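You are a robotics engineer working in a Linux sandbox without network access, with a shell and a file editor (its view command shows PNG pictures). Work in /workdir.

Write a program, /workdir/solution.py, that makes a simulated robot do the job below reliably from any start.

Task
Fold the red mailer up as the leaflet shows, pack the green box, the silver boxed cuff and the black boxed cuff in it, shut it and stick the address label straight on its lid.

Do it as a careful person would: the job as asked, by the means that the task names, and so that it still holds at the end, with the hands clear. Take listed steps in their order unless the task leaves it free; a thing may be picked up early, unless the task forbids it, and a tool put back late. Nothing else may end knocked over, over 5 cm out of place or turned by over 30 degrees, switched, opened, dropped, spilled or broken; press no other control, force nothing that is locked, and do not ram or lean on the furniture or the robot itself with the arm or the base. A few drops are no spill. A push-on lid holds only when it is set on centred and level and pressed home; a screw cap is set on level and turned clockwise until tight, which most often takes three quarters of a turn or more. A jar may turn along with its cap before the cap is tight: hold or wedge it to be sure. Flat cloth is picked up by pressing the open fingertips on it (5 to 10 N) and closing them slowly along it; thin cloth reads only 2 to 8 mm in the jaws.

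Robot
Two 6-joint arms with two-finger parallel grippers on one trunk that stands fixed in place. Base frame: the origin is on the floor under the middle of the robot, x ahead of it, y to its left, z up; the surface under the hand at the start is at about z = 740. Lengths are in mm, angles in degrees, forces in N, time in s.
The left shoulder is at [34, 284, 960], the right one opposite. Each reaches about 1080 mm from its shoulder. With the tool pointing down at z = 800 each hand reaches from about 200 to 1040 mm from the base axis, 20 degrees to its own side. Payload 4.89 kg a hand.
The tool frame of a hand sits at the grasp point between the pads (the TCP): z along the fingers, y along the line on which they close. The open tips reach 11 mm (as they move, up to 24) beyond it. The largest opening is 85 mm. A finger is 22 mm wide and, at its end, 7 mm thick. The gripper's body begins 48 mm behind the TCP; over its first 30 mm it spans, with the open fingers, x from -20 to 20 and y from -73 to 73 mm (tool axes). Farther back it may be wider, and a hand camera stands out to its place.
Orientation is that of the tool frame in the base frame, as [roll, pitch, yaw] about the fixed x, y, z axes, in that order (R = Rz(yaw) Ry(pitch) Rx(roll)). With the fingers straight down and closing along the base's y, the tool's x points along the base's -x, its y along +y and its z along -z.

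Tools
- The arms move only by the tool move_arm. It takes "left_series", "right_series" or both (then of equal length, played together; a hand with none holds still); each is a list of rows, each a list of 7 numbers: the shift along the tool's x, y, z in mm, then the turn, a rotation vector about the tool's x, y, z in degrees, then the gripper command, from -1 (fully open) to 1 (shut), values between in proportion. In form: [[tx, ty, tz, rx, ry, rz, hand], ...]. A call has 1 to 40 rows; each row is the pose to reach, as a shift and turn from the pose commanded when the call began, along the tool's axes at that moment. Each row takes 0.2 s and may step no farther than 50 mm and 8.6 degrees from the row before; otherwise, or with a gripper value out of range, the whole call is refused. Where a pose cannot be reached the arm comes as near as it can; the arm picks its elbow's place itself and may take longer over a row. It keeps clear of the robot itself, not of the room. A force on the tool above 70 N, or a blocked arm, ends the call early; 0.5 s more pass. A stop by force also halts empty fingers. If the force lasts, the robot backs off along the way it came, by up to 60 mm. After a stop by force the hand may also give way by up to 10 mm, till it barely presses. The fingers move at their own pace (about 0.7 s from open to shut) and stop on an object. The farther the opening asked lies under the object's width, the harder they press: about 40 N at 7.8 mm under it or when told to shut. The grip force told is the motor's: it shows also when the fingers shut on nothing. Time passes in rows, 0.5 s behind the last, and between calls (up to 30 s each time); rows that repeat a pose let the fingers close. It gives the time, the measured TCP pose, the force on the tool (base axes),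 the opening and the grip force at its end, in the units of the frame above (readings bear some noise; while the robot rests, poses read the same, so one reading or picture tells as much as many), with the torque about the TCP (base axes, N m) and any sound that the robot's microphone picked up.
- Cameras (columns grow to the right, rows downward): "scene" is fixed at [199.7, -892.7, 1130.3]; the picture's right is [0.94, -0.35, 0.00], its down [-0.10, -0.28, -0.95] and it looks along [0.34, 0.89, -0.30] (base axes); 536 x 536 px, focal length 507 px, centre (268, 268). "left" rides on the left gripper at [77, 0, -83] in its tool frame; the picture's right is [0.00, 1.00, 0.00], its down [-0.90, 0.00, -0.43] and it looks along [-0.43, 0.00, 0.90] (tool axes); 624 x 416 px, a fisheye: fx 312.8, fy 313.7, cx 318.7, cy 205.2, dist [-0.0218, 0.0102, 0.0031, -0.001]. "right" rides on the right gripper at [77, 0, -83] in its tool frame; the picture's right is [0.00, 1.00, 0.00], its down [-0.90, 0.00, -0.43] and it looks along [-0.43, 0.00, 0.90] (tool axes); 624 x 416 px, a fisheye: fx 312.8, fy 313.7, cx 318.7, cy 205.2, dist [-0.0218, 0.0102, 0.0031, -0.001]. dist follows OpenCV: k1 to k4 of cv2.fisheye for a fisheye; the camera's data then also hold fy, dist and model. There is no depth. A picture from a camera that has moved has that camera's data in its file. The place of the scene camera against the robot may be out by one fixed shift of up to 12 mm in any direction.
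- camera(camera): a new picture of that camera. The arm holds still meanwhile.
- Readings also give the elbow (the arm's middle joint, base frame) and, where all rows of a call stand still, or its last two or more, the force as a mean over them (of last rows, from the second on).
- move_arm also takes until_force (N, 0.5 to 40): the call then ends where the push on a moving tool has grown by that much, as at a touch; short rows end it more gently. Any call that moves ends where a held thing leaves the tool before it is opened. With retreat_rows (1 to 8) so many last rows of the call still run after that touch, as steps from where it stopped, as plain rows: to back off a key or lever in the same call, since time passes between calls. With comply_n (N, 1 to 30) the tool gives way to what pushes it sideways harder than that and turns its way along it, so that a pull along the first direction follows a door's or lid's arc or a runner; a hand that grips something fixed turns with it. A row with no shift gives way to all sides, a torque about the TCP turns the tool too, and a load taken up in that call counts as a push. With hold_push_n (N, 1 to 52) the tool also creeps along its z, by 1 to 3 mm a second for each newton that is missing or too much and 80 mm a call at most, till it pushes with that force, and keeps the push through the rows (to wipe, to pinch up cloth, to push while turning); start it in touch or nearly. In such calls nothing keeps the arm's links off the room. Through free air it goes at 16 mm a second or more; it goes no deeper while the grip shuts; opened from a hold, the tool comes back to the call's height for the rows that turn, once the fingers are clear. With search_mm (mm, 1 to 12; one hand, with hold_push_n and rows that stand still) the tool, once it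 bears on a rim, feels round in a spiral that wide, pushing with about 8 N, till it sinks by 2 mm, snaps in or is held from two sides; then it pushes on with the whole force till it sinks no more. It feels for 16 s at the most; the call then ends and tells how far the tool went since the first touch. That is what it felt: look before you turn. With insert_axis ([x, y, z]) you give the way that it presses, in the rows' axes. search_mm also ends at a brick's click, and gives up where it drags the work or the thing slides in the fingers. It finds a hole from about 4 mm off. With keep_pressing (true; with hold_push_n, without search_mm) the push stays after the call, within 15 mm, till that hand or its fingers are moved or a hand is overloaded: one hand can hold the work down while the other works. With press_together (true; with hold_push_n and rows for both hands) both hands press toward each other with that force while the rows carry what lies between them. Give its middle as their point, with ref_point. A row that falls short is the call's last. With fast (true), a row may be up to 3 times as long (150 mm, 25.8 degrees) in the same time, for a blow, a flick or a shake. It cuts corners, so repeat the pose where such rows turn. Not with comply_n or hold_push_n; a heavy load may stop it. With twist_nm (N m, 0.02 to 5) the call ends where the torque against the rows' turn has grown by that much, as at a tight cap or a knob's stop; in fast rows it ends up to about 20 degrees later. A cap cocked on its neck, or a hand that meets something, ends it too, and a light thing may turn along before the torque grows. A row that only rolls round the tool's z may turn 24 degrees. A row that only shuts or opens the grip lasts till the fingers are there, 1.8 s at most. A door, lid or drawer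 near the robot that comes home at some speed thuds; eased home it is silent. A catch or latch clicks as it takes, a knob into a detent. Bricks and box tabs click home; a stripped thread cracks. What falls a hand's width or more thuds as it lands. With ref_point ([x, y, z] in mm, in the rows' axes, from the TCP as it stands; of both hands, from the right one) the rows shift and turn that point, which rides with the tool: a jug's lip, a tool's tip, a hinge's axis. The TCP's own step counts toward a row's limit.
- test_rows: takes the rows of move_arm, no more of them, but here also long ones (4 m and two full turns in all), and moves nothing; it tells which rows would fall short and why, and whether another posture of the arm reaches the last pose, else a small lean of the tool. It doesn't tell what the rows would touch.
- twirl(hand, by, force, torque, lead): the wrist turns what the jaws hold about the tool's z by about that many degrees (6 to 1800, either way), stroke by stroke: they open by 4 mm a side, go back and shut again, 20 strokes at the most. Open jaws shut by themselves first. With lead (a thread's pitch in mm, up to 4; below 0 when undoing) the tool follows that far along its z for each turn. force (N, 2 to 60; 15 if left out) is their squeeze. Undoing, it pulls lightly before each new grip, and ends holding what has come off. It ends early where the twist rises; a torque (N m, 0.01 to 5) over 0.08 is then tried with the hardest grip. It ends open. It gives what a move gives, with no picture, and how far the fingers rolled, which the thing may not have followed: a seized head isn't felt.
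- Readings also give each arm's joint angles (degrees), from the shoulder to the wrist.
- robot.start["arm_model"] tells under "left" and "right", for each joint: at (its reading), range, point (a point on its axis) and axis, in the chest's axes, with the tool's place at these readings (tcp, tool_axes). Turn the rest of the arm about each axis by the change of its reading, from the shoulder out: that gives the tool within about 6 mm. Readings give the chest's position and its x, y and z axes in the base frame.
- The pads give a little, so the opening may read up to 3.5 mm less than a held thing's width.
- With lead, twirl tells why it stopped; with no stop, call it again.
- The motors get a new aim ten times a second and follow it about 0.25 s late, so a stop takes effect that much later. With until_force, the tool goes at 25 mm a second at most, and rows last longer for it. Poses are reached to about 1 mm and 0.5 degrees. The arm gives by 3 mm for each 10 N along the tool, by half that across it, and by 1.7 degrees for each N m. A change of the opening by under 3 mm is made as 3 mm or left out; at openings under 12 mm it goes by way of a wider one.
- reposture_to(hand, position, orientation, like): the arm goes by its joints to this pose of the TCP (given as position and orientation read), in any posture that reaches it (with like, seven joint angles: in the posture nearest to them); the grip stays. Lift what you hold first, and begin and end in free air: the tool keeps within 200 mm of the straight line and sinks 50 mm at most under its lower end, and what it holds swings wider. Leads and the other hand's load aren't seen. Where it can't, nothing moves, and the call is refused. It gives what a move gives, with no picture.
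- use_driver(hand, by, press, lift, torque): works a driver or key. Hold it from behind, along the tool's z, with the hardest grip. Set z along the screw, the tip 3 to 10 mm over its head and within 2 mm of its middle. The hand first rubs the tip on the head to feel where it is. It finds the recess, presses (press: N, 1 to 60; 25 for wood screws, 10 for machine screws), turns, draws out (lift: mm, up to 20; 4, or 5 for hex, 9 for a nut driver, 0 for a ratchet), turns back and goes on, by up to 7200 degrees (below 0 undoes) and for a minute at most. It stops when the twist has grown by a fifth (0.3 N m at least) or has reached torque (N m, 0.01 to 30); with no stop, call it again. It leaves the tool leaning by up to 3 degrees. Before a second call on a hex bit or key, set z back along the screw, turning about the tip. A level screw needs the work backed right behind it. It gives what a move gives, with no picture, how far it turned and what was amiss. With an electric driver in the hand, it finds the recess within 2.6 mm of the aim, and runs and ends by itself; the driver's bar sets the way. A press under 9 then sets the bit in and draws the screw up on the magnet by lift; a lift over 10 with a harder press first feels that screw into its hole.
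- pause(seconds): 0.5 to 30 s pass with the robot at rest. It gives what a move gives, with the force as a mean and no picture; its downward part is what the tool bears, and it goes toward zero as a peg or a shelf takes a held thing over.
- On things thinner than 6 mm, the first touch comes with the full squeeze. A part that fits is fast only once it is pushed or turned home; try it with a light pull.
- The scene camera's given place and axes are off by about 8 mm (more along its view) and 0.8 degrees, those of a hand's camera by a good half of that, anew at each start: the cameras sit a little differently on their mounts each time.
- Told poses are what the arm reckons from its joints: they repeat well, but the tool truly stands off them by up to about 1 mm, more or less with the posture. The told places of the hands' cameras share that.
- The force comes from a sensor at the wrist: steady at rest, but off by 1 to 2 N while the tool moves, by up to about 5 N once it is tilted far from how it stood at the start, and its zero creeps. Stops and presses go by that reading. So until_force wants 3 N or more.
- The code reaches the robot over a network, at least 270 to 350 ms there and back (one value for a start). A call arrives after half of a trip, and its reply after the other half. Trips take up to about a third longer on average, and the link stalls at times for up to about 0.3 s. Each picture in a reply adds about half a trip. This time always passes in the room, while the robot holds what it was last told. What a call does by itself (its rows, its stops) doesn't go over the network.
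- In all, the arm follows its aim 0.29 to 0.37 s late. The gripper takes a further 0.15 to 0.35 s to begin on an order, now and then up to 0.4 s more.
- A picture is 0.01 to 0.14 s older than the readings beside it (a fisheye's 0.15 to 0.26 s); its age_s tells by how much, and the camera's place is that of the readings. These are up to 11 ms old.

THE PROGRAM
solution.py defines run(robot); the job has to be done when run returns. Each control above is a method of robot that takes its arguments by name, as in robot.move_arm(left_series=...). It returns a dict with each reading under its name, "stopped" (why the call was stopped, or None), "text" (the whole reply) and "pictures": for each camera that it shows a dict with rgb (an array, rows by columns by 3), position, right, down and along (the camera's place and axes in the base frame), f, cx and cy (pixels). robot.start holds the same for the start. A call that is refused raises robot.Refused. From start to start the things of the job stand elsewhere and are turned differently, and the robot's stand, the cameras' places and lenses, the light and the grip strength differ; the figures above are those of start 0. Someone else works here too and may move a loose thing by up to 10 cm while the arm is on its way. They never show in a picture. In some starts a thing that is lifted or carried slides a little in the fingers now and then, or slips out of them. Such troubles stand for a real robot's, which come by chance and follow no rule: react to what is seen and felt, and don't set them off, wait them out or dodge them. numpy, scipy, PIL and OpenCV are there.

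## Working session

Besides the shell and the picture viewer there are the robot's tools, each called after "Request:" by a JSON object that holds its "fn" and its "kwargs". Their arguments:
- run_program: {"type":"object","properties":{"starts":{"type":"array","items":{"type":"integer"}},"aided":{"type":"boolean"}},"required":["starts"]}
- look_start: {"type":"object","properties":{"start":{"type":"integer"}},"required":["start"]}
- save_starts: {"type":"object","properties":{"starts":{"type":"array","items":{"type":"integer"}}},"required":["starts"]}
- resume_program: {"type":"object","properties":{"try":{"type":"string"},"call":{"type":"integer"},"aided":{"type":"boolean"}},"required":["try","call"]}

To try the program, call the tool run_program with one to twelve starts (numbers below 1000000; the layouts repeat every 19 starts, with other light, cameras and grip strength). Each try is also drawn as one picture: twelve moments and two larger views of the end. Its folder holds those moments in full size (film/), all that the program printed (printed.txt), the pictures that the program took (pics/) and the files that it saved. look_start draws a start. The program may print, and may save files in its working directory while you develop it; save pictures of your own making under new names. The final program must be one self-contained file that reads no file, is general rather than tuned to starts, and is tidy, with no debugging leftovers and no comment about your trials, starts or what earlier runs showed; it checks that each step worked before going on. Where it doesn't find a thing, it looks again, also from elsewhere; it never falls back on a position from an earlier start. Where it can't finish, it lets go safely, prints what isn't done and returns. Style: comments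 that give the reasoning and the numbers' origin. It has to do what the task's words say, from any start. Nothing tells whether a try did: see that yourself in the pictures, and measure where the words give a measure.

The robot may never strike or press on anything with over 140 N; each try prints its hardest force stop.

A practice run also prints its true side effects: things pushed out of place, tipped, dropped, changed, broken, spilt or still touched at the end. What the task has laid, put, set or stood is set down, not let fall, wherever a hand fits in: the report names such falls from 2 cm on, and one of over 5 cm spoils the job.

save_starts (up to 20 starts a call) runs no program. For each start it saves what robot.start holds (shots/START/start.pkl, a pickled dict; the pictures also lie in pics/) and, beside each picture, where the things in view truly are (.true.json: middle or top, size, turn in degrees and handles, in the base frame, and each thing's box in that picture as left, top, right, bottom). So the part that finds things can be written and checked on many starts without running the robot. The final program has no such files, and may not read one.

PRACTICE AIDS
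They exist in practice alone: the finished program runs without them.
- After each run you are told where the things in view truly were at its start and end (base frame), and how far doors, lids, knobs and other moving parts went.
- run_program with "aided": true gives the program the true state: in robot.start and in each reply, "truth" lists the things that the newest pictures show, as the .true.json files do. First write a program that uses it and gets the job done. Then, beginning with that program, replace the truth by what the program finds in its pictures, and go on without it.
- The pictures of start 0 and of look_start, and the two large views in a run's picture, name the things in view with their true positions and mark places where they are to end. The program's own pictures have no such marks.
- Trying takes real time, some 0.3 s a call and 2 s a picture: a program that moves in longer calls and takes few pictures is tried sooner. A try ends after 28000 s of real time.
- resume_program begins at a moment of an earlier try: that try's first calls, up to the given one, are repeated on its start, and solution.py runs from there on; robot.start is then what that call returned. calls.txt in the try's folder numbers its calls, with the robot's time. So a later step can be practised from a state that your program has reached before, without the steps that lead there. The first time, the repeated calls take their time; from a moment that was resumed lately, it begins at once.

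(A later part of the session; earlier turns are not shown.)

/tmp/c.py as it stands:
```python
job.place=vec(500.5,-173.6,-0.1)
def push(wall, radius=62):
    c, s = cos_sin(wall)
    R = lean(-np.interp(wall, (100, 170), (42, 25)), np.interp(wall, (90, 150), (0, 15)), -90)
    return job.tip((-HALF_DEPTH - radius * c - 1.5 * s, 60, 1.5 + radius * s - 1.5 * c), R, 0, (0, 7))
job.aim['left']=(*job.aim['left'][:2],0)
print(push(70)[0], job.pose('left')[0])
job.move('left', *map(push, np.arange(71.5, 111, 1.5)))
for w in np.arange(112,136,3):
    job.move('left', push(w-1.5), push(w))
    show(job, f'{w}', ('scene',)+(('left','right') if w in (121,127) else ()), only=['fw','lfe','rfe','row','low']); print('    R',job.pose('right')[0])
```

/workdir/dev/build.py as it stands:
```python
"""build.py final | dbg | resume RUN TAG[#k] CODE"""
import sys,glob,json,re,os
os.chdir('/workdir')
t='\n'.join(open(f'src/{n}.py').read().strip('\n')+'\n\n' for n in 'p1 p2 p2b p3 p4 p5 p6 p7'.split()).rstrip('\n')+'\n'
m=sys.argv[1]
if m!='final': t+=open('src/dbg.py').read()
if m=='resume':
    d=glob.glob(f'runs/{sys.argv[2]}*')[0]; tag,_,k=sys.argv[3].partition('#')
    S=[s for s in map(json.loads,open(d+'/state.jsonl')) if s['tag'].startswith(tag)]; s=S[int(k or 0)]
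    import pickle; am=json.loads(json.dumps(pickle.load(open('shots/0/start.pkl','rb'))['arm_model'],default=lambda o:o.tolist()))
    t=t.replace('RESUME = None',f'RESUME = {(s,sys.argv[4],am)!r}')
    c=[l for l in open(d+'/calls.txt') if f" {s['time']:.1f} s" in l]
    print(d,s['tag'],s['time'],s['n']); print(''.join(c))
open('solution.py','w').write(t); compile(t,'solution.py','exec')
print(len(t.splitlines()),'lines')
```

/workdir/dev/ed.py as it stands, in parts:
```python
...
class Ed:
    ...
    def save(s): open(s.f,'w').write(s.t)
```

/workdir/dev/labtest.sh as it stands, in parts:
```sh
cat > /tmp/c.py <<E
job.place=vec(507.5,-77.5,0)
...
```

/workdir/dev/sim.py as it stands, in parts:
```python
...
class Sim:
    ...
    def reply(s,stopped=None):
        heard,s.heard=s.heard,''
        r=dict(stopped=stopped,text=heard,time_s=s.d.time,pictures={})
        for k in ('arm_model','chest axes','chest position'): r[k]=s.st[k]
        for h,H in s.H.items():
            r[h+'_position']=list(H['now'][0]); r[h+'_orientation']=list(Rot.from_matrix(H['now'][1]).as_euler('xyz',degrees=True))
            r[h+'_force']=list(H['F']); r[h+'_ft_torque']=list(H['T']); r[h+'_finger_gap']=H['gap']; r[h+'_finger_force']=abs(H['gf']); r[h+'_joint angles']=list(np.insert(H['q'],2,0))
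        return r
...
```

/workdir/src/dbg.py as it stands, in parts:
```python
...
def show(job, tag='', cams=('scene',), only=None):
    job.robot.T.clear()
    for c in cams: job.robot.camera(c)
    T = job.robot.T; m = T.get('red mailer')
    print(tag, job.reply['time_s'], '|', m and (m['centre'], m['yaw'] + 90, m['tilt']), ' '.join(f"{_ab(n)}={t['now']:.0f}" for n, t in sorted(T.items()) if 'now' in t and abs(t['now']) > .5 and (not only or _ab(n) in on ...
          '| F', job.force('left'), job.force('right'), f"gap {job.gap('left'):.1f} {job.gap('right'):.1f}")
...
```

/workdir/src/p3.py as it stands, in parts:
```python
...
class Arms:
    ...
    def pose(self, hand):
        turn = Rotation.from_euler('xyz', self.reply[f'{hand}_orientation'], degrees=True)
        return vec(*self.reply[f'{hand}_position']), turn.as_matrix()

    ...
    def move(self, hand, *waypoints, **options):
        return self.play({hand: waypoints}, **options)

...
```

```bash
cd /workdir && ls runs/140_start123/pics | grep png | tr '\n' ' '; python - <<'E'
from PIL import Image
import glob
f=sorted(glob.glob('/workdir/runs/140_start123/pics/*.png'))
sc=[x for x in f if 'scene' in x][-3]; l=[x for x in f if 'left' in x][-1]; r=[x for x in f if 'right' in x][-1]
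W=Image.new('RGB',(832+624,832))
W.paste(Image.open(sc).crop((60,100,420,460)).resize((832,832),Image.LANCZOS),(0,0)); W.paste(Image.open(l),(832,0)); W.paste(Image.open(r),(832,416)); W.save('/tmp/rf.png')
E
```

```text
226_scene.png 228_scene.png 230_scene.png 232_scene.png 233_left.png 234_right.png 236_scene.png 238_scene.png 239_left.png 240_right.png 242_scene.png 244_scene.png 
```

View /tmp/rf.png

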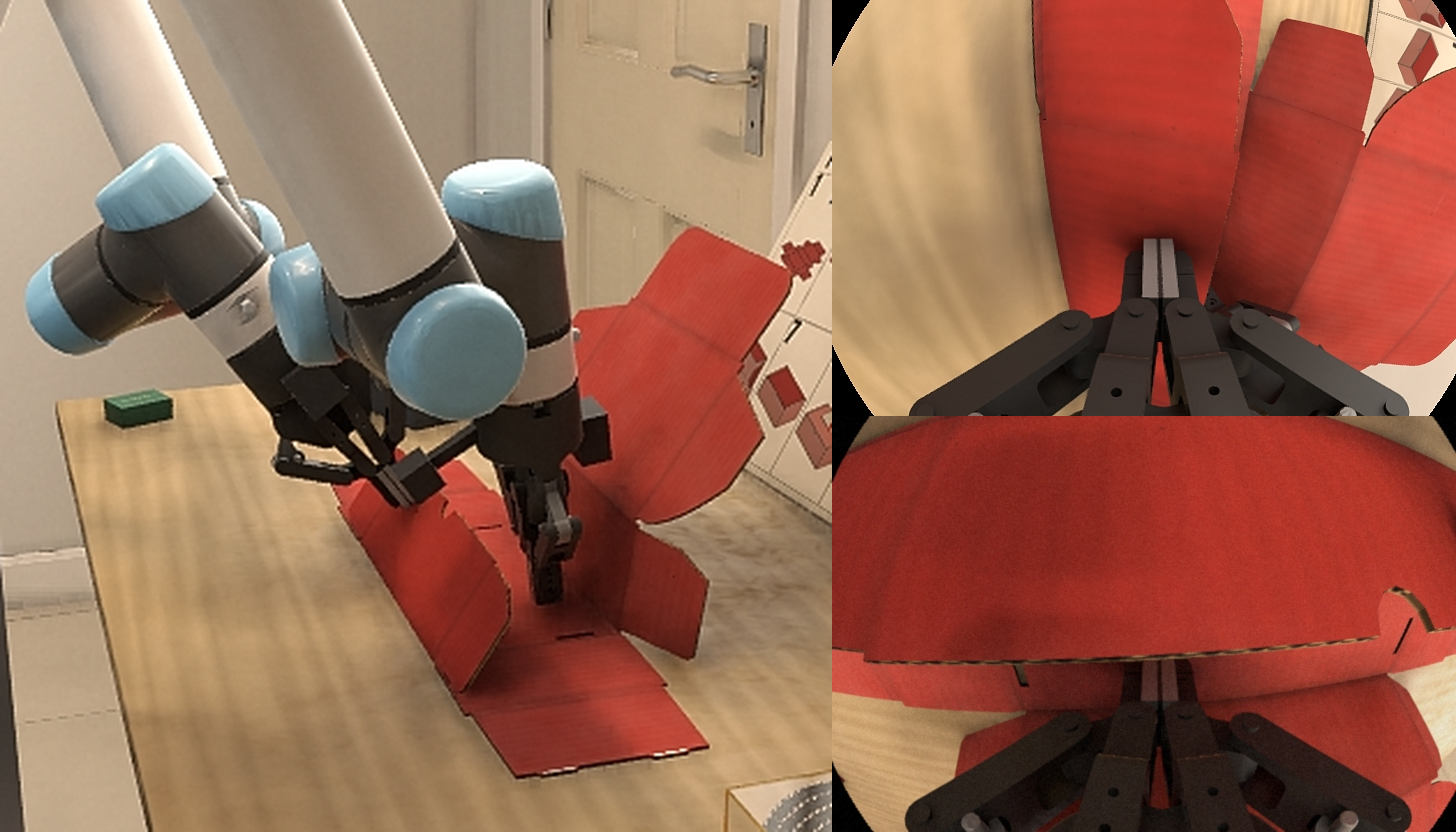

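```bash
cd /workdir && python - <<'E'
s=open('/tmp/c.py').read()
s=s[:s.index("print(push(70)")]+'''
for rep in range(8):
    try:
        job.move('left', *map(push, np.arange(71.5, 131, 1.5)))
        show(job,f'{rep}',only=['fw','lfe','rfe'])
    except Trouble as e:
        print(rep,e); show(job,f'{rep}',only=['fw','lfe','rfe']); print(job.pose('right')[0], job.reply['text'][-500:])
        break
    job.move('left', *[push(w,64) for w in (120,105,90,75,70)], push(70))
'''
open('/tmp/c2.py','w').write(s)
E
python dev/build.py resume 122_start123 raise_front "$(cat /tmp/c2.py)" | tail -1
```

```text
1887 lines
```

Request:
{"fn": "resume_program", "kwargs": {"try": "122_start123", "call": 188, "aided": true}}

```text
start 123: the program ran to its end; ended at 389 s after 24 calls; force stops 0; side effects: po mailer is still touched; picture: runs/141_start123/film.png
truly, at the start (base frame, mm): red mailer middle [384.0, -27.0, 741.0], turned -95.0 degrees; green box middle [304.0, 323.0, 751.0], turned -159.0 degrees; red mailer inside top [388.0, -28.0, 743.0], turned -95.0 degrees; boxed cuff middle [571.0, -386.0, 774.0], turned 15.0 degrees; boxed cuff middle [318.0, -380.0, 774.0], turned -151.0 degrees; address label middle [547.0, 261.0, 815.0], turned -72.0 degrees; label feeder middle [579.0, 270.0, 777.0], turned -72.0 degrees; red mailer left back ear middle [501.0, 103.0, 741.0], turned to 0.0 degrees (shut 90.0, open 0.0); red mailer left lid wing middle [606.0, 85.0, 741.0], turned to 0.0 degrees (shut 90.0, open 0.0); red mailer left wall top middle [402.0, 168.0, 741.0], turned to 0.0 degrees (shut 90.0, open 0.0); red mailer left inner wall middle [405.0, 210.0, 741.0], turned to 0.0 degrees (shut 90.0, open 0.0); red mailer left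 outer wall middle [398.0, 125.0, 741.0], turned to -0.0 degrees (shut 90.0, open 0.0); red mailer right lid wing middle [582.0, -178.0, 741.0], turned to 0.0 degrees (shut 90.0, open 0.0); red mailer back wall middle [490.0, -37.0, 741.0], turned to -0.0 degrees (shut 90.0, open 0.0); red mailer lid middle [593.0, -47.0, 741.0], turned to -0.0 degrees (shut 90.0, open 0.0); red mailer left front ear middle [292.0, 122.0, 741.0], turned to -0.0 degrees (shut 90.0, open 0.0)
truly, at the end (base frame, mm): red mailer middle [502.0, -173.0, 741.0], turned -91.0 degrees; green box middle [304.0, 323.0, 751.0], turned -159.0 degrees; red mailer inside top [506.0, -173.0, 743.0], turned -91.0 degrees; boxed cuff middle [690.0, -629.0, 774.0], turned 0.0 degrees; boxed cuff middle [540.0, -630.0, 774.0], turned -180.0 degrees; red mailer back wall middle [575.0, -174.0, 781.0], turned to 80.8 degrees (shut 90.0, open 0.0); red mailer front wall middle [425.0, -172.0, 779.0], turned to 74.9 degrees (shut 90.0, open 0.0); red mailer left front ear middle [427.0, -32.0, 778.0], turned to 0.1 degrees (shut 90.0, open 0.0); red mailer right back ear middle [588.0, -310.0, 777.0], turned to -30.8 degrees (shut 90.0, open 0.0); red mailer right outer wall middle [500.0, -326.0, 742.0], turned to 0.1 degrees (shut 90.0, open 0.0); red mailer lid middle [620.0, -175.0, 872.0], turned to -27.4 degrees (shut 90.0, open 0.0); red mailer right front ear middle [424.0, -313.0, 778.0], turned to 0.0 degrees (shut 90.0, open 0.0); red mailer right wall top middle [500.0, -369.0, 742.0], turned to -0.0 degrees (shut 90.0, open 0.0); red mailer right lid wing middle [619.0, -307.0, 871.0], turned to -2.1 degrees (shut 90.0, open 0.0); red mailer left outer wall middle [504.0, -20.0, 742.0],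 turned to 0.3 degrees (shut 90.0, open 0.0); red mailer left wall top middle [504.0, 23.0, 742.0], turned to 0.4 degrees (shut 90.0, open 0.0)
truly, parts that move: red mailer left back ear turns from 90 (shut) to 0 (open) degrees: 0 at the start, -30.4 to 0 on the way, -30.4 at the end; red mailer left lid wing turns from 90 (shut) to 0 (open) degrees: 0 at the start, 0 to 0 on the way, 0 at the end; red mailer left wall top turns from 90 (shut) to 0 (open) degrees: 0 at the start, 0 to 0.4 on the way, 0.4 at the end; red mailer left inner wall turns from 90 (shut) to 0 (open) degrees: 0 at the start, 0 to 0 on the way, 0 at the end; red mailer left outer wall turns from 90 (shut) to 0 (open) degrees: -0 at the start, -0 to 0.3 on the way, 0.3 at the end; red mailer right lid wing turns from 90 (shut) to 0 (open) degrees: 0 at the start, -2.2 to 0 on the way, -2.1 at the end; red mailer back wall turns from 90 (shut) to 0 (open) degrees: -0 at the start, -0 to 80.8 on the way, 80.8 at the end; red mailer lid turns from 90 (shut) to 0 (open) degrees: -0 at the start, -27.4 to -0 on the way, -27.4 at the end
0 305.6 | ([502.0, -173.0, 741.0], -1.0, 0) fw=127 | F [-2.2 -4.5  4.1] [-1.8  1.3 19.6] gap 0.0 0.0
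1 317.1 | ([502.0, -173.0, 741.0], -1.0, 0) fw=128 | F [-3.1 -3.1  3.2] [-1.3  1.  19.5] gap 0.0 0.0
2 328.6 | ([502.0, -173.0, 741.0], -1.0, 0) fw=127 | F [-1.7 -2.7  3.7] [-1.   1.2 19. ] gap 0.0 0.0
3 340.1 | ([502.0, -173.0, 741.0], -1.0, 0) fw=128 | F [-2.9 -2.2  4. ] [-1.2  1.2 19.1] gap 0.0 0.0
4 351.6 | ([502.0, -173.0, 741.0], -1.0, 0) fw=128 | F [-3.  -2.9  3. ] [-1.1  0.9 19.3] gap 0.0 0.0
5 363.2 | ([502.0, -173.0, 741.0], -1.0, 0) fw=127 | F [-2.3 -2.7  3. ] [-1.   1.2 19.1] gap 0.0 0.0
6 374.8 | ([502.0, -173.0, 741.0], -1.0, 0) fw=128 | F [-3.5 -2.9  3.3] [-1.1  1.1 18.7] gap 0.0 0.0
7 386.3 | ([502.0, -173.0, 741.0], -1.0, 0) fw=128 | F [-2.8 -1.5  4.6] [-1.1  0.6 19.3] gap 0.0 0.0
end 388.9 calls 24
```

```bash
cd /workdir && python dev/build.py final && cp solution.py final_142.py && md5sum solution.py && awk 'length>120' solution.py | wc -l && diff final_123.py solution.py
```

```text
1780 lines
955eb4114ba52a75bb2e82d04187f0f6  solution.py
0
1017,1019c1017
<         self.move(hand, at(-10, 120))
<         # The pad's friction lifts the edge once it bears on it with 4 N or more.
<         for preload in (4, 5.5, 7) if self.angles[crease] < 9 else ():
---
>         def lifts(preload, depth):
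1023c1021
<             level = self.tip_point(hand, (0, outer * 78))[2] + 0.3
---
>             level = self.tip_point(hand, (0, outer * 78))[2] - depth
1032c1030
<                 break
---
>                 return True
1033a1032,1038
>             return False
> 
>         self.move(hand, at(-10, 120))
>         # The pad's friction lifts the edge once it bears on it with 4 N or more. The rounded tip can
>         # ride over the card from half a millimetre up, so it drags on the table with 1 to 3 N.
>         if self.angles[crease] < 9 and not any(lifts(*way) for way in ((4, 0.3), (5.5, 0.7), (7, 1.1))):
>             raise Trouble(f'the edge of the {crease} panel does not lift')
1702c1707,1708
<             return self.at_label(place, x, height + lift, *jaws_and_tilt)
---
>             position, R, gap = self.at_label(place, x, height + lift, *jaws_and_tilt)
>             return position, rot(self.axes[:, 0], roll) @ R, gap
1711c1717
<         place, lift = goal(), 3
---
>         place, lift, roll = goal(), 3, 0
1723a1730,1731
>             # It pivots in the pads' plane, which slopes by 35 degrees, so each turn comes with a roll.
>             roll += turn * np.tan(np.radians(35))
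```

Request:
{"fn": "run_program", "kwargs": {"starts": [136,137,138,139,140,141,142,143,144,145,146,147]}}

```text
start 136: the program ran to its end; ended at 1113 s after 630 calls; force stops 0; side effects: none; picture: runs/142_start136/film.png
truly, at the start (base frame, mm): red mailer middle [439.0, 45.0, 741.0], turned -102.0 degrees; green box middle [515.0, 413.0, 751.0], turned -2.0 degrees; red mailer inside top [443.0, 44.0, 743.0], turned -102.0 degrees; boxed cuff middle [692.0, -239.0, 774.0], turned -17.0 degrees; boxed cuff middle [536.0, -299.0, 774.0], turned -179.0 degrees; address label middle [728.0, 339.0, 815.0], turned -86.0 degrees; label feeder middle [761.0, 341.0, 777.0], turned -86.0 degrees; red mailer right lid wing middle [618.0, -127.0, 741.0], turned to 0.0 degrees (shut 90.0, open 0.0); red mailer left lid wing middle [672.0, 132.0, 741.0], turned to 0.0 degrees (shut 90.0, open 0.0); red mailer left back ear middle [570.0, 161.0, 741.0], turned to 0.0 degrees (shut 90.0, open 0.0); red mailer left inner wall middle [487.0, 278.0, 741.0], turned to 0.0 degrees (shut 90.0, open 0.0); red mailer left wall top middle [479.0, 237.0, 741.0], turned to 0.0 degrees (shut 90.0, open 0.0); red mailer right back ear middle [513.0, -113.0, 741.0], turned to 0.0 degrees (shut 90.0, open 0.0); red mailer left outer wall middle [470.0, 195.0, 741.0], turned to -0.0 degrees (shut 90.0, open 0.0); red mailer tuck flap middle [744.0, -18.0, 741.0], turned to -0.0 degrees (shut 90.0, open 0.0); red mailer lid middle [645.0, 2.0, 741.0], turned to -0.0 degrees (shut 90.0, open 0.0)
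truly, at the end (base frame, mm): address label middle [504.0, -100.0, 820.0], turned -88.0 degrees; red mailer right wall top middle [506.0, -186.0, 820.0], turned to 92.9 degrees (shut 90.0, open 0.0); red mailer lid middle [503.0, -76.0, 818.0], turned to 91.5 degrees (shut 90.0, open 0.0); red mailer right lid wing middle [507.0, -178.0, 788.0], turned to 89.3 degrees (shut 90.0, open 0.0); red mailer right inner wall middle [506.0, -182.0, 781.0], turned to 86.5 degrees (shut 90.0, open 0.0); red mailer right outer wall middle [506.0, -190.0, 781.0], turned to 89.7 degrees (shut 90.0, open 0.0); red mailer back wall middle [569.0, -74.0, 781.0], turned to 90.6 degrees (shut 90.0, open 0.0); red mailer tuck flap middle [439.0, -78.0, 780.0], turned to 88.2 degrees (shut 90.0, open 0.0); red mailer front wall middle [436.0, -78.0, 781.0], turned to 89.4 degrees (shut 90.0, open 0.0); red mailer left wall top middle [499.0, 34.0, 820.0], turned to 92.8 degrees (shut 90.0, open 0.0); red mailer left lid wing middle [501.0, 26.0, 788.0], turned to 90.4 degrees (shut 90.0, open 0.0); red mailer left inner wall middle [500.0, 30.0, 781.0], turned to 86.7 degrees (shut 90.0, open 0.0); red mailer left outer wall middle [499.0, 37.0, 781.0], turned to 89.7 degrees (shut 90.0, open 0.0); label feeder middle [761.0, 341.0, 777.0], turned -86.0 degrees
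truly, parts that move: red mailer right lid wing turns from 90 (shut) to 0 (open) degrees: 0 at the start, -19.6 to 168.4 on the way, 89.3 at the end; red mailer left lid wing turns from 90 (shut) to 0 (open) degrees: 0 at the start, 0 to 168 on the way, 90.4 at the end; red mailer left back ear turns from 90 (shut) to 0 (open) degrees: 0 at the start, -40.9 to 166.1 on the way, 89.6 at the end; red mailer left inner wall turns from 90 (shut) to 0 (open) degrees: 0 at the start, 0 to 101.7 on the way, 86.7 at the end; red mailer left wall top turns from 90 (shut) to 0 (open) degrees: 0 at the start, 0 to 99.2 on the way, 92.8 at the end; red mailer right back ear turns from 90 (shut) to 0 (open) degrees: 0 at the start, -78.8 to 159.9 on the way, 89.6 at the end; red mailer left outer wall turns from 90 (shut) to 0 (open) degrees: -0 at the start, -0 to 90.3 on the way, 89.7 at the end; red mailer tuck flap turns from 90 (shut) to 0 (open) degrees: -0 at the start, -0 to 114.9 on the way, 88.2 at the end
The mailer is folded, packed, shut and labelled.

start 137: the program ran to its end; ended at 1119 s after 626 calls; force stops 0; side effects: none; picture: runs/142_start137/film.png
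truly, at the start (base frame, mm): red mailer middle [432.0, 6.0, 741.0], turned -76.0 degrees; green box middle [434.0, 392.0, 751.0], turned -104.0 degrees; red mailer inside top [436.0, 7.0, 743.0], turned -76.0 degrees; boxed cuff middle [599.0, -200.0, 774.0], turned -14.0 degrees; boxed cuff middle [664.0, -333.0, 774.0], turned -27.0 degrees; address label middle [649.0, 400.0, 815.0], turned -108.0 degrees; red mailer right lid wing middle [668.0, -72.0, 742.0], turned to 0.0 degrees (shut 90.0, open 0.0); red mailer right back ear middle [567.0, -106.0, 741.0], turned to 0.0 degrees (shut 90.0, open 0.0); red mailer left lid wing middle [605.0, 184.0, 742.0], turned to 0.0 degrees (shut 90.0, open 0.0); label feeder middle [680.0, 390.0, 777.0], turned -108.0 degrees; red mailer left back ear middle [500.0, 167.0, 741.0], turned to 0.0 degrees (shut 90.0, open 0.0); red mailer right inner wall middle [489.0, -226.0, 741.0], turned to 0.0 degrees (shut 90.0, open 0.0); red mailer right wall top middle [479.0, -185.0, 741.0], turned to 0.0 degrees (shut 90.0, open 0.0); red mailer right outer wall middle [469.0, -143.0, 741.0], turned to -0.0 degrees (shut 90.0, open 0.0); red mailer lid middle [636.0, 56.0, 742.0], turned to 0.0 degrees (shut 90.0, open 0.0); red mailer tuck flap middle [734.0, 80.0, 742.0], turned to 0.0 degrees (shut 90.0, open 0.0)
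truly, at the end (base frame, mm): red mailer middle [505.0, -77.0, 741.0], turned -89.0 degrees; address label middle [505.0, -100.0, 820.0], turned -89.0 degrees; red mailer right wall top middle [506.0, -187.0, 820.0], turned to 94.0 degrees (shut 90.0, open 0.0); red mailer lid middle [505.0, -77.0, 818.0], turned to 91.5 degrees (shut 90.0, open 0.0); red mailer right lid wing middle [508.0, -179.0, 788.0], turned to 89.3 degrees (shut 90.0, open 0.0); red mailer right inner wall middle [506.0, -183.0, 781.0], turned to 85.5 degrees (shut 90.0, open 0.0); red mailer right outer wall middle [506.0, -190.0, 781.0], turned to 89.7 degrees (shut 90.0, open 0.0); red mailer back wall middle [571.0, -76.0, 781.0], turned to 90.6 degrees (shut 90.0, open 0.0); red mailer tuck flap middle [441.0, -77.0, 780.0], turned to 88.2 degrees (shut 90.0, open 0.0); red mailer front wall middle [438.0, -77.0, 781.0], turned to 89.4 degrees (shut 90.0, open 0.0); red mailer left wall top middle [503.0, 34.0, 820.0], turned to 92.7 degrees (shut 90.0, open 0.0); red mailer left lid wing middle [505.0, 25.0, 788.0], turned to 91.4 degrees (shut 90.0, open 0.0); red mailer left inner wall middle [503.0, 30.0, 781.0], turned to 86.7 degrees (shut 90.0, open 0.0); red mailer left outer wall middle [503.0, 37.0, 781.0], turned to 89.7 degrees (shut 90.0, open 0.0); label feeder middle [680.0, 390.0, 777.0], turned -108.0 degrees
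truly, parts that move: red mailer right lid wing turns from 90 (shut) to 0 (open) degrees: 0 at the start, -20 to 169.5 on the way, 89.3 at the end; red mailer right back ear turns from 90 (shut) to 0 (open) degrees: 0 at the start, -78.8 to 160.1 on the way, 89.6 at the end; red mailer left lid wing turns from 90 (shut) to 0 (open) degrees: 0 at the start, 0 to 169.1 on the way, 91.4 at the end; red mailer left back ear turns from 90 (shut) to 0 (open) degrees: 0 at the start, -78.8 to 166.1 on the way, 89.6 at the end; red mailer right inner wall turns from 90 (shut) to 0 (open) degrees: 0 at the start, 0 to 110.7 on the way, 85.5 at the end; red mailer right wall top turns from 90 (shut) to 0 (open) degrees: 0 at the start, 0 to 94.8 on the way, 94 at the end; red mailer right outer wall turns from 90 (shut) to 0 (open) degrees: -0 at the start, -0 to 90.3 on the way, 89.7 at the end; red mailer lid turns from 90 (shut) to 0 (open) degrees: 0 at the start, -61.5 to 91.5 on the way, 91.5 at the end
The mailer is folded, packed, shut and labelled.

start 138: the program ran to its end; ended at 1148 s after 646 calls; force stops 0; side effects: none; picture: runs/142_start138/film.png
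truly, at the start (base frame, mm): red mailer middle [513.0, 19.0, 741.0], turned -84.0 degrees; green box middle [587.0, 360.0, 751.0], turned -177.0 degrees; red mailer inside top [517.0, 20.0, 743.0], turned -84.0 degrees; boxed cuff middle [721.0, -211.0, 774.0], turned 14.0 degrees; boxed cuff middle [587.0, -350.0, 774.0], turned 19.0 degrees; address label middle [763.0, 298.0, 815.0], turned -88.0 degrees; label feeder middle [796.0, 299.0, 777.0], turned -88.0 degrees; red mailer right inner wall middle [539.0, -217.0, 741.0], turned to 0.0 degrees (shut 90.0, open 0.0); red mailer right wall top middle [534.0, -175.0, 741.0], turned to 0.0 degrees (shut 90.0, open 0.0); red mailer right back ear middle [632.0, -109.0, 741.0], turned to 0.0 degrees (shut 90.0, open 0.0); red mailer left inner wall middle [488.0, 256.0, 741.0], turned to 0.0 degrees (shut 90.0, open 0.0); red mailer right outer wall middle [530.0, -133.0, 741.0], turned to -0.0 degrees (shut 90.0, open 0.0); red mailer left back ear middle [603.0, 170.0, 741.0], turned to 0.0 degrees (shut 90.0, open 0.0); red mailer left lid wing middle [709.0, 173.0, 741.0], turned to 0.0 degrees (shut 90.0, open 0.0); red mailer right lid wing middle [737.0, -89.0, 741.0], turned to 0.0 degrees (shut 90.0, open 0.0); red mailer left wall top middle [493.0, 214.0, 741.0], turned to 0.0 degrees (shut 90.0, open 0.0)
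truly, at the end (base frame, mm): red mailer middle [516.0, -76.0, 741.0], turned -89.0 degrees; address label middle [516.0, -100.0, 820.0], turned -89.0 degrees; red mailer right wall top middle [518.0, -186.0, 820.0], turned to 93.9 degrees (shut 90.0, open 0.0); red mailer lid middle [517.0, -76.0, 818.0], turned to 91.5 degrees (shut 90.0, open 0.0); red mailer right lid wing middle [520.0, -179.0, 788.0], turned to 89.3 degrees (shut 90.0, open 0.0); red mailer right inner wall middle [518.0, -183.0, 781.0], turned to 85.5 degrees (shut 90.0, open 0.0); red mailer right outer wall middle [518.0, -190.0, 781.0], turned to 89.7 degrees (shut 90.0, open 0.0); red mailer back wall middle [582.0, -75.0, 781.0], turned to 90.6 degrees (shut 90.0, open 0.0); red mailer tuck flap middle [452.0, -78.0, 780.0], turned to 88.2 degrees (shut 90.0, open 0.0); red mailer front wall middle [449.0, -78.0, 781.0], turned to 89.4 degrees (shut 90.0, open 0.0); red mailer left wall top middle [513.0, 34.0, 820.0], turned to 92.7 degrees (shut 90.0, open 0.0); red mailer left lid wing middle [515.0, 26.0, 788.0], turned to 89.3 degrees (shut 90.0, open 0.0); red mailer left inner wall middle [513.0, 30.0, 781.0], turned to 86.8 degrees (shut 90.0, open 0.0); red mailer left outer wall middle [513.0, 37.0, 781.0], turned to 89.7 degrees (shut 90.0, open 0.0); label feeder middle [796.0, 299.0, 777.0], turned -88.0 degrees
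truly, parts that move: red mailer right inner wall turns from 90 (shut) to 0 (open) degrees: 0 at the start, 0 to 110.9 on the way, 85.5 at the end; red mailer right wall top turns from 90 (shut) to 0 (open) degrees: 0 at the start, 0 to 94.9 on the way, 93.9 at the end; red mailer right back ear turns from 90 (shut) to 0 (open) degrees: 0 at the start, -78.8 to 159 on the way, 89.6 at the end; red mailer left inner wall turns from 90 (shut) to 0 (open) degrees: 0 at the start, 0 to 109.4 on the way, 86.8 at the end; red mailer right outer wall turns from 90 (shut) to 0 (open) degrees: -0 at the start, -0 to 90.3 on the way, 89.7 at the end; red mailer left back ear turns from 90 (shut) to 0 (open) degrees: 0 at the start, -40.3 to 166.9 on the way, 89.6 at the end; red mailer left lid wing turns from 90 (shut) to 0 (open) degrees: 0 at the start, -0.8 to 170.7 on the way, 89.3 at the end; red mailer right lid wing turns from 90 (shut) to 0 (open) degrees: 0 at the start, -18.2 to 168.7 on the way, 89.3 at the end
The mailer is folded, packed, shut and labelled.

start 139: the program ran to its end; ended at 1160 s after 632 calls; force stops 0; side effects: none; picture: runs/142_start139/film.png
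truly, at the start (base frame, mm): red mailer middle [340.0, 24.0, 741.0], turned -101.0 degrees; green box middle [358.0, 446.0, 751.0], turned -142.0 degrees; red mailer inside top [344.0, 23.0, 743.0], turned -101.0 degrees; boxed cuff middle [720.0, -99.0, 774.0], turned -102.0 degrees; boxed cuff middle [538.0, -266.0, 774.0], turned -115.0 degrees; address label middle [562.0, 357.0, 815.0], turned -81.0 degrees; label feeder middle [594.0, 362.0, 777.0], turned -81.0 degrees; red mailer right lid wing middle [523.0, -145.0, 741.0], turned to 0.0 degrees (shut 90.0, open 0.0); red mailer right back ear middle [417.0, -133.0, 741.0], turned to 0.0 degrees (shut 90.0, open 0.0); red mailer lid middle [547.0, -15.0, 741.0], turned to -0.0 degrees (shut 90.0, open 0.0); red mailer tuck flap middle [646.0, -34.0, 741.0], turned to -0.0 degrees (shut 90.0, open 0.0); red mailer left inner wall middle [385.0, 258.0, 741.0], turned to 0.0 degrees (shut 90.0, open 0.0); red mailer back wall middle [445.0, 4.0, 741.0], turned to -0.0 degrees (shut 90.0, open 0.0); red mailer left wall top middle [377.0, 216.0, 741.0], turned to 0.0 degrees (shut 90.0, open 0.0); red mailer right outer wall middle [312.0, -126.0, 741.0], turned to -0.0 degrees (shut 90.0, open 0.0); red mailer right wall top middle [304.0, -168.0, 741.0], turned to 0.0 degrees (shut 90.0, open 0.0)
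truly, at the end (base frame, mm): address label middle [508.0, -102.0, 820.0], turned -90.0 degrees; red mailer right wall top middle [511.0, -189.0, 820.0], turned to 93.9 degrees (shut 90.0, open 0.0); red mailer lid middle [509.0, -79.0, 818.0], turned to 91.5 degrees (shut 90.0, open 0.0); red mailer right lid wing middle [512.0, -181.0, 788.0], turned to 89.3 degrees (shut 90.0, open 0.0); red mailer right inner wall middle [511.0, -185.0, 781.0], turned to 85.6 degrees (shut 90.0, open 0.0); red mailer right outer wall middle [511.0, -192.0, 781.0], turned to 89.7 degrees (shut 90.0, open 0.0); red mailer back wall middle [575.0, -77.0, 781.0], turned to 90.6 degrees (shut 90.0, open 0.0); red mailer tuck flap middle [445.0, -80.0, 780.0], turned to 88.2 degrees (shut 90.0, open 0.0); red mailer front wall middle [442.0, -80.0, 781.0], turned to 89.4 degrees (shut 90.0, open 0.0); red mailer left wall top middle [506.0, 31.0, 820.0], turned to 92.8 degrees (shut 90.0, open 0.0); red mailer left lid wing middle [508.0, 23.0, 788.0], turned to 90.3 degrees (shut 90.0, open 0.0); red mailer left inner wall middle [506.0, 28.0, 781.0], turned to 86.7 degrees (shut 90.0, open 0.0); red mailer left outer wall middle [506.0, 35.0, 781.0], turned to 89.7 degrees (shut 90.0, open 0.0); label feeder middle [594.0, 362.0, 777.0], turned -82.0 degrees; mailer leaflet middle [898.0, 42.0, 873.0], turned -86.0 degrees
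truly, parts that move: red mailer right lid wing turns from 90 (shut) to 0 (open) degrees: 0 at the start, -18.8 to 169.8 on the way, 89.3 at the end; red mailer right back ear turns from 90 (shut) to 0 (open) degrees: 0 at the start, -78.8 to 159.3 on the way, 89.6 at the end; red mailer lid turns from 90 (shut) to 0 (open) degrees: -0 at the start, -60.1 to 91.5 on the way, 91.5 at the end; red mailer tuck flap turns from 90 (shut) to 0 (open) degrees: -0 at the start, -0 to 112 on the way, 88.2 at the end; red mailer left inner wall turns from 90 (shut) to 0 (open) degrees: 0 at the start, 0 to 103.5 on the way, 86.7 at the end; red mailer back wall turns from 90 (shut) to 0 (open) degrees: -0 at the start, -0 to 162.3 on the way, 90.6 at the end; red mailer left wall top turns from 90 (shut) to 0 (open) degrees: 0 at the start, 0 to 99.1 on the way, 92.8 at the end; red mailer right outer wall turns from 90 (shut) to 0 (open) degrees: -0 at the start, -0 to 90.3 on the way, 89.7 at the end
The mailer is folded, packed, shut and labelled.

start 140: the program ran to its end; ended at 1116 s after 625 calls; force stops 0; side effects: none; picture: runs/142_start140/film.png
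truly, at the start (base frame, mm): red mailer middle [484.0, 76.0, 741.0], turned -85.0 degrees; green box middle [442.0, 461.0, 751.0], turned -111.0 degrees; red mailer inside top [488.0, 76.0, 743.0], turned -85.0 degrees; boxed cuff middle [604.0, -258.0, 774.0], turned 51.0 degrees; boxed cuff middle [756.0, -280.0, 774.0], turned 56.0 degrees; address label middle [608.0, 394.0, 815.0], turned -69.0 degrees; red mailer right wall top middle [501.0, -119.0, 741.0], turned to 0.0 degrees (shut 90.0, open 0.0); red mailer right inner wall middle [505.0, -161.0, 741.0], turned to 0.0 degrees (shut 90.0, open 0.0); red mailer right outer wall middle [497.0, -76.0, 741.0], turned to -0.0 degrees (shut 90.0, open 0.0); red mailer right back ear middle [600.0, -54.0, 741.0], turned to 0.0 degrees (shut 90.0, open 0.0); label feeder middle [639.0, 406.0, 777.0], turned -69.0 degrees; red mailer right front ear middle [392.0, -73.0, 741.0], turned to -0.0 degrees (shut 90.0, open 0.0); red mailer right lid wing middle [705.0, -37.0, 741.0], turned to 0.0 degrees (shut 90.0, open 0.0); red mailer back wall middle [589.0, 85.0, 741.0], turned to -0.0 degrees (shut 90.0, open 0.0); red mailer left back ear middle [576.0, 225.0, 741.0], turned to 0.0 degrees (shut 90.0, open 0.0); red mailer left inner wall middle [463.0, 313.0, 741.0], turned to 0.0 degrees (shut 90.0, open 0.0)
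truly, at the end (base frame, mm): red mailer middle [509.0, -77.0, 741.0], turned -89.0 degrees; address label middle [510.0, -101.0, 820.0], turned -89.0 degrees; red mailer right wall top middle [512.0, -187.0, 820.0], turned to 94.0 degrees (shut 90.0, open 0.0); red mailer lid middle [510.0, -77.0, 818.0], turned to 91.5 degrees (shut 90.0, open 0.0); red mailer right lid wing middle [514.0, -179.0, 788.0], turned to 89.3 degrees (shut 90.0, open 0.0); red mailer right inner wall middle [512.0, -183.0, 781.0], turned to 85.5 degrees (shut 90.0, open 0.0); red mailer right outer wall middle [512.0, -190.0, 781.0], turned to 89.7 degrees (shut 90.0, open 0.0); red mailer back wall middle [576.0, -75.0, 781.0], turned to 90.6 degrees (shut 90.0, open 0.0); red mailer tuck flap middle [446.0, -78.0, 780.0], turned to 88.2 degrees (shut 90.0, open 0.0); red mailer front wall middle [443.0, -78.0, 781.0], turned to 89.4 degrees (shut 90.0, open 0.0); red mailer left wall top middle [507.0, 34.0, 820.0], turned to 92.8 degrees (shut 90.0, open 0.0); red mailer left lid wing middle [509.0, 26.0, 788.0], turned to 89.3 degrees (shut 90.0, open 0.0); red mailer left inner wall middle [507.0, 30.0, 781.0], turned to 86.7 degrees (shut 90.0, open 0.0); red mailer left outer wall middle [507.0, 37.0, 781.0], turned to 89.7 degrees (shut 90.0, open 0.0); label feeder middle [639.0, 406.0, 777.0], turned -69.0 degrees
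truly, parts that move: red mailer right wall top turns from 90 (shut) to 0 (open) degrees: 0 at the start, 0 to 94.8 on the way, 94 at the end; red mailer right inner wall turns from 90 (shut) to 0 (open) degrees: 0 at the start, 0 to 110.6 on the way, 85.5 at the end; red mailer right outer wall turns from 90 (shut) to 0 (open) degrees: -0 at the start, -0 to 90.3 on the way, 89.7 at the end; red mailer right back ear turns from 90 (shut) to 0 (open) degrees: 0 at the start, -78.9 to 157.8 on the way, 89.6 at the end; red mailer right front ear turns from 90 (shut) to 0 (open) degrees: -0 at the start, -78.8 to 168.1 on the way, 89.6 at the end; red mailer right lid wing turns from 90 (shut) to 0 (open) degrees: 0 at the start, -18.2 to 169.5 on the way, 89.3 at the end; red mailer back wall turns from 90 (shut) to 0 (open) degrees: -0 at the start, -0 to 162.1 on the way, 90.6 at the end; red mailer left back ear turns from 90 (shut) to 0 (open) degrees: 0 at the start, -78.9 to 163.8 on the way, 89.6 at the end
The mailer is folded, packed, shut and labelled.

start 141: the program ran to its end; ended at 1175 s after 640 calls; force stops 0; side effects: none; picture: runs/142_start141/film.png
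truly, at the start (base frame, mm): red mailer middle [398.0, 69.0, 741.0], turned -110.0 degrees; green box middle [373.0, 382.0, 751.0], turned 106.0 degrees; red mailer inside top [401.0, 67.0, 743.0], turned -110.0 degrees; boxed cuff middle [654.0, -167.0, 774.0], turned -14.0 degrees; boxed cuff middle [561.0, -337.0, 774.0], turned 150.0 degrees; address label middle [583.0, 359.0, 815.0], turned -103.0 degrees; red mailer right lid wing middle [551.0, -127.0, 741.0], turned to 0.0 degrees (shut 90.0, open 0.0); red mailer right back ear middle [448.0, -99.0, 741.0], turned to 0.0 degrees (shut 90.0, open 0.0); label feeder middle [616.0, 352.0, 777.0], turned -103.0 degrees; red mailer lid middle [596.0, -3.0, 741.0], turned to -0.0 degrees (shut 90.0, open 0.0); red mailer back wall middle [497.0, 33.0, 741.0], turned to -0.0 degrees (shut 90.0, open 0.0); red mailer tuck flap middle [690.0, -37.0, 741.0], turned to -0.0 degrees (shut 90.0, open 0.0); red mailer right outer wall middle [346.0, -75.0, 741.0], turned to -0.0 degrees (shut 90.0, open 0.0); red mailer right wall top middle [331.0, -115.0, 741.0], turned to 0.0 degrees (shut 90.0, open 0.0); red mailer right inner wall middle [317.0, -155.0, 741.0], turned to 0.0 degrees (shut 90.0, open 0.0); red mailer left inner wall middle [478.0, 293.0, 741.0], turned to 0.0 degrees (shut 90.0, open 0.0)
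truly, at the end (base frame, mm): address label middle [504.0, -99.0, 820.0], turned -89.0 degrees; red mailer right wall top middle [507.0, -185.0, 820.0], turned to 93.0 degrees (shut 90.0, open 0.0); red mailer lid middle [504.0, -75.0, 818.0], turned to 91.5 degrees (shut 90.0, open 0.0); red mailer right lid wing middle [508.0, -177.0, 788.0], turned to 89.3 degrees (shut 90.0, open 0.0); red mailer right inner wall middle [507.0, -181.0, 781.0], turned to 86.5 degrees (shut 90.0, open 0.0); red mailer right outer wall middle [507.0, -188.0, 781.0], turned to 89.7 degrees (shut 90.0, open 0.0); red mailer back wall middle [570.0, -73.0, 781.0], turned to 90.6 degrees (shut 90.0, open 0.0); red mailer tuck flap middle [440.0, -77.0, 780.0], turned to 88.2 degrees (shut 90.0, open 0.0); red mailer front wall middle [437.0, -77.0, 781.0], turned to 89.4 degrees (shut 90.0, open 0.0); red mailer left wall top middle [500.0, 35.0, 820.0], turned to 93.1 degrees (shut 90.0, open 0.0); red mailer left lid wing middle [502.0, 26.0, 788.0], turned to 91.9 degrees (shut 90.0, open 0.0); red mailer left inner wall middle [500.0, 31.0, 781.0], turned to 86.3 degrees (shut 90.0, open 0.0); red mailer left outer wall middle [500.0, 38.0, 781.0], turned to 89.7 degrees (shut 90.0, open 0.0); label feeder middle [615.0, 352.0, 777.0], turned -103.0 degrees; mailer leaflet middle [885.0, 118.0, 873.0], turned -96.0 degrees
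truly, parts that move: red mailer right lid wing turns from 90 (shut) to 0 (open) degrees: 0 at the start, -19.4 to 169.4 on the way, 89.3 at the end; red mailer right back ear turns from 90 (shut) to 0 (open) degrees: 0 at the start, -78.8 to 159.8 on the way, 89.6 at the end; red mailer lid turns from 90 (shut) to 0 (open) degrees: -0 at the start, -61.7 to 91.5 on the way, 91.5 at the end; red mailer back wall turns from 90 (shut) to 0 (open) degrees: -0 at the start, -0 to 162.4 on the way, 90.6 at the end; red mailer tuck flap turns from 90 (shut) to 0 (open) degrees: -0 at the start, -0 to 115.5 on the way, 88.2 at the end; red mailer right outer wall turns from 90 (shut) to 0 (open) degrees: -0 at the start, -0 to 90.3 on the way, 89.7 at the end; red mailer right wall top turns from 90 (shut) to 0 (open) degrees: 0 at the start, 0 to 94.9 on the way, 93 at the end; red mailer right inner wall turns from 90 (shut) to 0 (open) degrees: 0 at the start, 0 to 110.8 on the way, 86.5 at the end
The mailer is folded, packed, shut and labelled.

start 142: the program ran to its end; ended at 1158 s after 671 calls; force stops 0; side effects: none; picture: runs/142_start142/film.png
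truly, at the start (base frame, mm): red mailer middle [384.0, -28.0, 741.0], turned -95.0 degrees; green box middle [304.0, 323.0, 751.0], turned -159.0 degrees; red mailer inside top [388.0, -28.0, 743.0], turned -95.0 degrees; boxed cuff middle [571.0, -386.0, 774.0], turned 15.0 degrees; boxed cuff middle [318.0, -381.0, 774.0], turned -151.0 degrees; address label middle [547.0, 260.0, 815.0], turned -72.0 degrees; label feeder middle [579.0, 270.0, 777.0], turned -72.0 degrees; red mailer right lid wing middle [582.0, -178.0, 741.0], turned to 0.0 degrees (shut 90.0, open 0.0); red mailer right back ear middle [475.0, -177.0, 741.0], turned to 0.0 degrees (shut 90.0, open 0.0); red mailer left lid wing middle [606.0, 85.0, 741.0], turned to 0.0 degrees (shut 90.0, open 0.0); red mailer left back ear middle [501.0, 102.0, 741.0], turned to 0.0 degrees (shut 90.0, open 0.0); red mailer right wall top middle [366.0, -223.0, 741.0], turned to 0.0 degrees (shut 90.0, open 0.0); red mailer lid middle [593.0, -47.0, 741.0], turned to -0.0 degrees (shut 90.0, open 0.0); red mailer right outer wall middle [370.0, -180.0, 741.0], turned to -0.0 degrees (shut 90.0, open 0.0); red mailer right inner wall middle [362.0, -265.0, 741.0], turned to 0.0 degrees (shut 90.0, open 0.0); red mailer back wall middle [490.0, -37.0, 741.0], turned to -0.0 degrees (shut 90.0, open 0.0)
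truly, at the end (base frame, mm): address label middle [504.0, -102.0, 820.0], turned -90.0 degrees; red mailer right wall top middle [505.0, -187.0, 820.0], turned to 93.6 degrees (shut 90.0, open 0.0); red mailer lid middle [506.0, -77.0, 818.0], turned to 91.5 degrees (shut 90.0, open 0.0); red mailer right lid wing middle [507.0, -180.0, 788.0], turned to 89.3 degrees (shut 90.0, open 0.0); red mailer right inner wall middle [505.0, -184.0, 781.0], turned to 85.8 degrees (shut 90.0, open 0.0); red mailer right outer wall middle [505.0, -191.0, 781.0], turned to 89.7 degrees (shut 90.0, open 0.0); red mailer back wall middle [572.0, -78.0, 781.0], turned to 90.6 degrees (shut 90.0, open 0.0); red mailer tuck flap middle [442.0, -77.0, 780.0], turned to 88.2 degrees (shut 90.0, open 0.0); red mailer front wall middle [439.0, -77.0, 781.0], turned to 89.4 degrees (shut 90.0, open 0.0); red mailer left wall top middle [506.0, 33.0, 820.0], turned to 93.3 degrees (shut 90.0, open 0.0); red mailer left lid wing middle [508.0, 25.0, 788.0], turned to 89.3 degrees (shut 90.0, open 0.0); red mailer left inner wall middle [506.0, 29.0, 781.0], turned to 86.2 degrees (shut 90.0, open 0.0); red mailer left outer wall middle [506.0, 36.0, 781.0], turned to 89.7 degrees (shut 90.0, open 0.0); label feeder middle [579.0, 270.0, 777.0], turned -72.0 degrees; mailer leaflet middle [894.0, -80.0, 873.0], turned -87.0 degrees
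truly, parts that move: red mailer right lid wing turns from 90 (shut) to 0 (open) degrees: 0 at the start, -19.9 to 168.6 on the way, 89.3 at the end; red mailer right back ear turns from 90 (shut) to 0 (open) degrees: 0 at the start, -78.8 to 159 on the way, 89.6 at the end; red mailer left lid wing turns from 90 (shut) to 0 (open) degrees: 0 at the start, 0 to 167.5 on the way, 89.3 at the end; red mailer left back ear turns from 90 (shut) to 0 (open) degrees: 0 at the start, -78.8 to 164.6 on the way, 89.6 at the end; red mailer right wall top turns from 90 (shut) to 0 (open) degrees: 0 at the start, 0 to 94.9 on the way, 93.6 at the end; red mailer lid turns from 90 (shut) to 0 (open) degrees: -0 at the start, -60.5 to 91.5 on the way, 91.5 at the end; red mailer right outer wall turns from 90 (shut) to 0 (open) degrees: -0 at the start, -0 to 90.3 on the way, 89.7 at the end; red mailer right inner wall turns from 90 (shut) to 0 (open) degrees: 0 at the start, 0 to 110.8 on the way, 85.8 at the end
The mailer is folded, packed, shut and labelled.

start 143: the program ran to its end; ended at 1198 s after 675 calls; force stops 0; side effects: none; picture: runs/142_start143/film.png
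truly, at the start (base frame, mm): red mailer middle [361.0, 38.0, 741.0], turned -86.0 degrees; green box middle [432.0, 396.0, 751.0], turned 25.0 degrees; red mailer inside top [365.0, 38.0, 743.0], turned -86.0 degrees; boxed cuff middle [677.0, -226.0, 774.0], turned -75.0 degrees; boxed cuff middle [404.0, -318.0, 774.0], turned -76.0 degrees; address label middle [588.0, 347.0, 815.0], turned -97.0 degrees; label feeder middle [621.0, 343.0, 777.0], turned -97.0 degrees; red mailer right lid wing middle [581.0, -78.0, 741.0], turned to 0.0 degrees (shut 90.0, open 0.0); red mailer left lid wing middle [561.0, 185.0, 741.0], turned to 0.0 degrees (shut 90.0, open 0.0); red mailer left back ear middle [454.0, 185.0, 741.0], turned to 0.0 degrees (shut 90.0, open 0.0); red mailer left inner wall middle [343.0, 275.0, 741.0], turned to 0.0 degrees (shut 90.0, open 0.0); red mailer left wall top middle [346.0, 233.0, 741.0], turned to 0.0 degrees (shut 90.0, open 0.0); red mailer right back ear middle [476.0, -94.0, 741.0], turned to 0.0 degrees (shut 90.0, open 0.0); red mailer left outer wall middle [349.0, 190.0, 741.0], turned to -0.0 degrees (shut 90.0, open 0.0); mailer leaflet middle [895.0, 25.0, 873.0], turned -88.0 degrees; red mailer tuck flap middle [671.0, 61.0, 741.0], turned to -0.0 degrees (shut 90.0, open 0.0)
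truly, at the end (base frame, mm): address label middle [505.0, -100.0, 820.0], turned -89.0 degrees; red mailer right wall top middle [506.0, -187.0, 820.0], turned to 93.2 degrees (shut 90.0, open 0.0); red mailer lid middle [506.0, -77.0, 818.0], turned to 91.5 degrees (shut 90.0, open 0.0); red mailer right lid wing middle [508.0, -179.0, 788.0], turned to 89.3 degrees (shut 90.0, open 0.0); red mailer right inner wall middle [506.0, -183.0, 781.0], turned to 86.3 degrees (shut 90.0, open 0.0); red mailer right outer wall middle [507.0, -190.0, 781.0], turned to 89.7 degrees (shut 90.0, open 0.0); red mailer back wall middle [571.0, -76.0, 781.0], turned to 90.6 degrees (shut 90.0, open 0.0); red mailer tuck flap middle [441.0, -78.0, 780.0], turned to 88.2 degrees (shut 90.0, open 0.0); red mailer front wall middle [438.0, -78.0, 781.0], turned to 89.4 degrees (shut 90.0, open 0.0); red mailer left wall top middle [504.0, 33.0, 820.0], turned to 92.8 degrees (shut 90.0, open 0.0); red mailer left lid wing middle [505.0, 23.0, 788.0], turned to 94.5 degrees (shut 90.0, open 0.0); red mailer left inner wall middle [504.0, 30.0, 781.0], turned to 86.7 degrees (shut 90.0, open 0.0); red mailer left outer wall middle [504.0, 37.0, 781.0], turned to 89.7 degrees (shut 90.0, open 0.0); label feeder middle [621.0, 343.0, 777.0], turned -97.0 degrees; mailer leaflet middle [895.0, 25.0, 873.0], turned -88.0 degrees
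truly, parts that move: red mailer right lid wing turns from 90 (shut) to 0 (open) degrees: 0 at the start, -19.5 to 170.2 on the way, 89.3 at the end; red mailer left lid wing turns from 90 (shut) to 0 (open) degrees: 0 at the start, 0 to 168 on the way, 94.5 at the end; red mailer left back ear turns from 90 (shut) to 0 (open) degrees: 0 at the start, -39.9 to 162 on the way, 89.6 at the end; red mailer left inner wall turns from 90 (shut) to 0 (open) degrees: 0 at the start, 0 to 107.7 on the way, 86.7 at the end; red mailer left wall top turns from 90 (shut) to 0 (open) degrees: 0 at the start, 0 to 99 on the way, 92.8 at the end; red mailer right back ear turns from 90 (shut) to 0 (open) degrees: 0 at the start, -78.8 to 159 on the way, 89.6 at the end; red mailer left outer wall turns from 90 (shut) to 0 (open) degrees: -0 at the start, -0 to 90.3 on the way, 89.7 at the end; red mailer tuck flap turns from 90 (shut) to 0 (open) degrees: -0 at the start, -0 to 110.6 on the way, 88.2 at the end
fold_wing: creases out of place: {'left wing': 69}
fold_wing: creases out of place: {'left wing': 81}
The mailer is folded, packed, shut and labelled.

start 144: the program ran to its end; ended at 1170 s after 650 calls; force stops 0; side effects: none; picture: runs/142_start144/film.png
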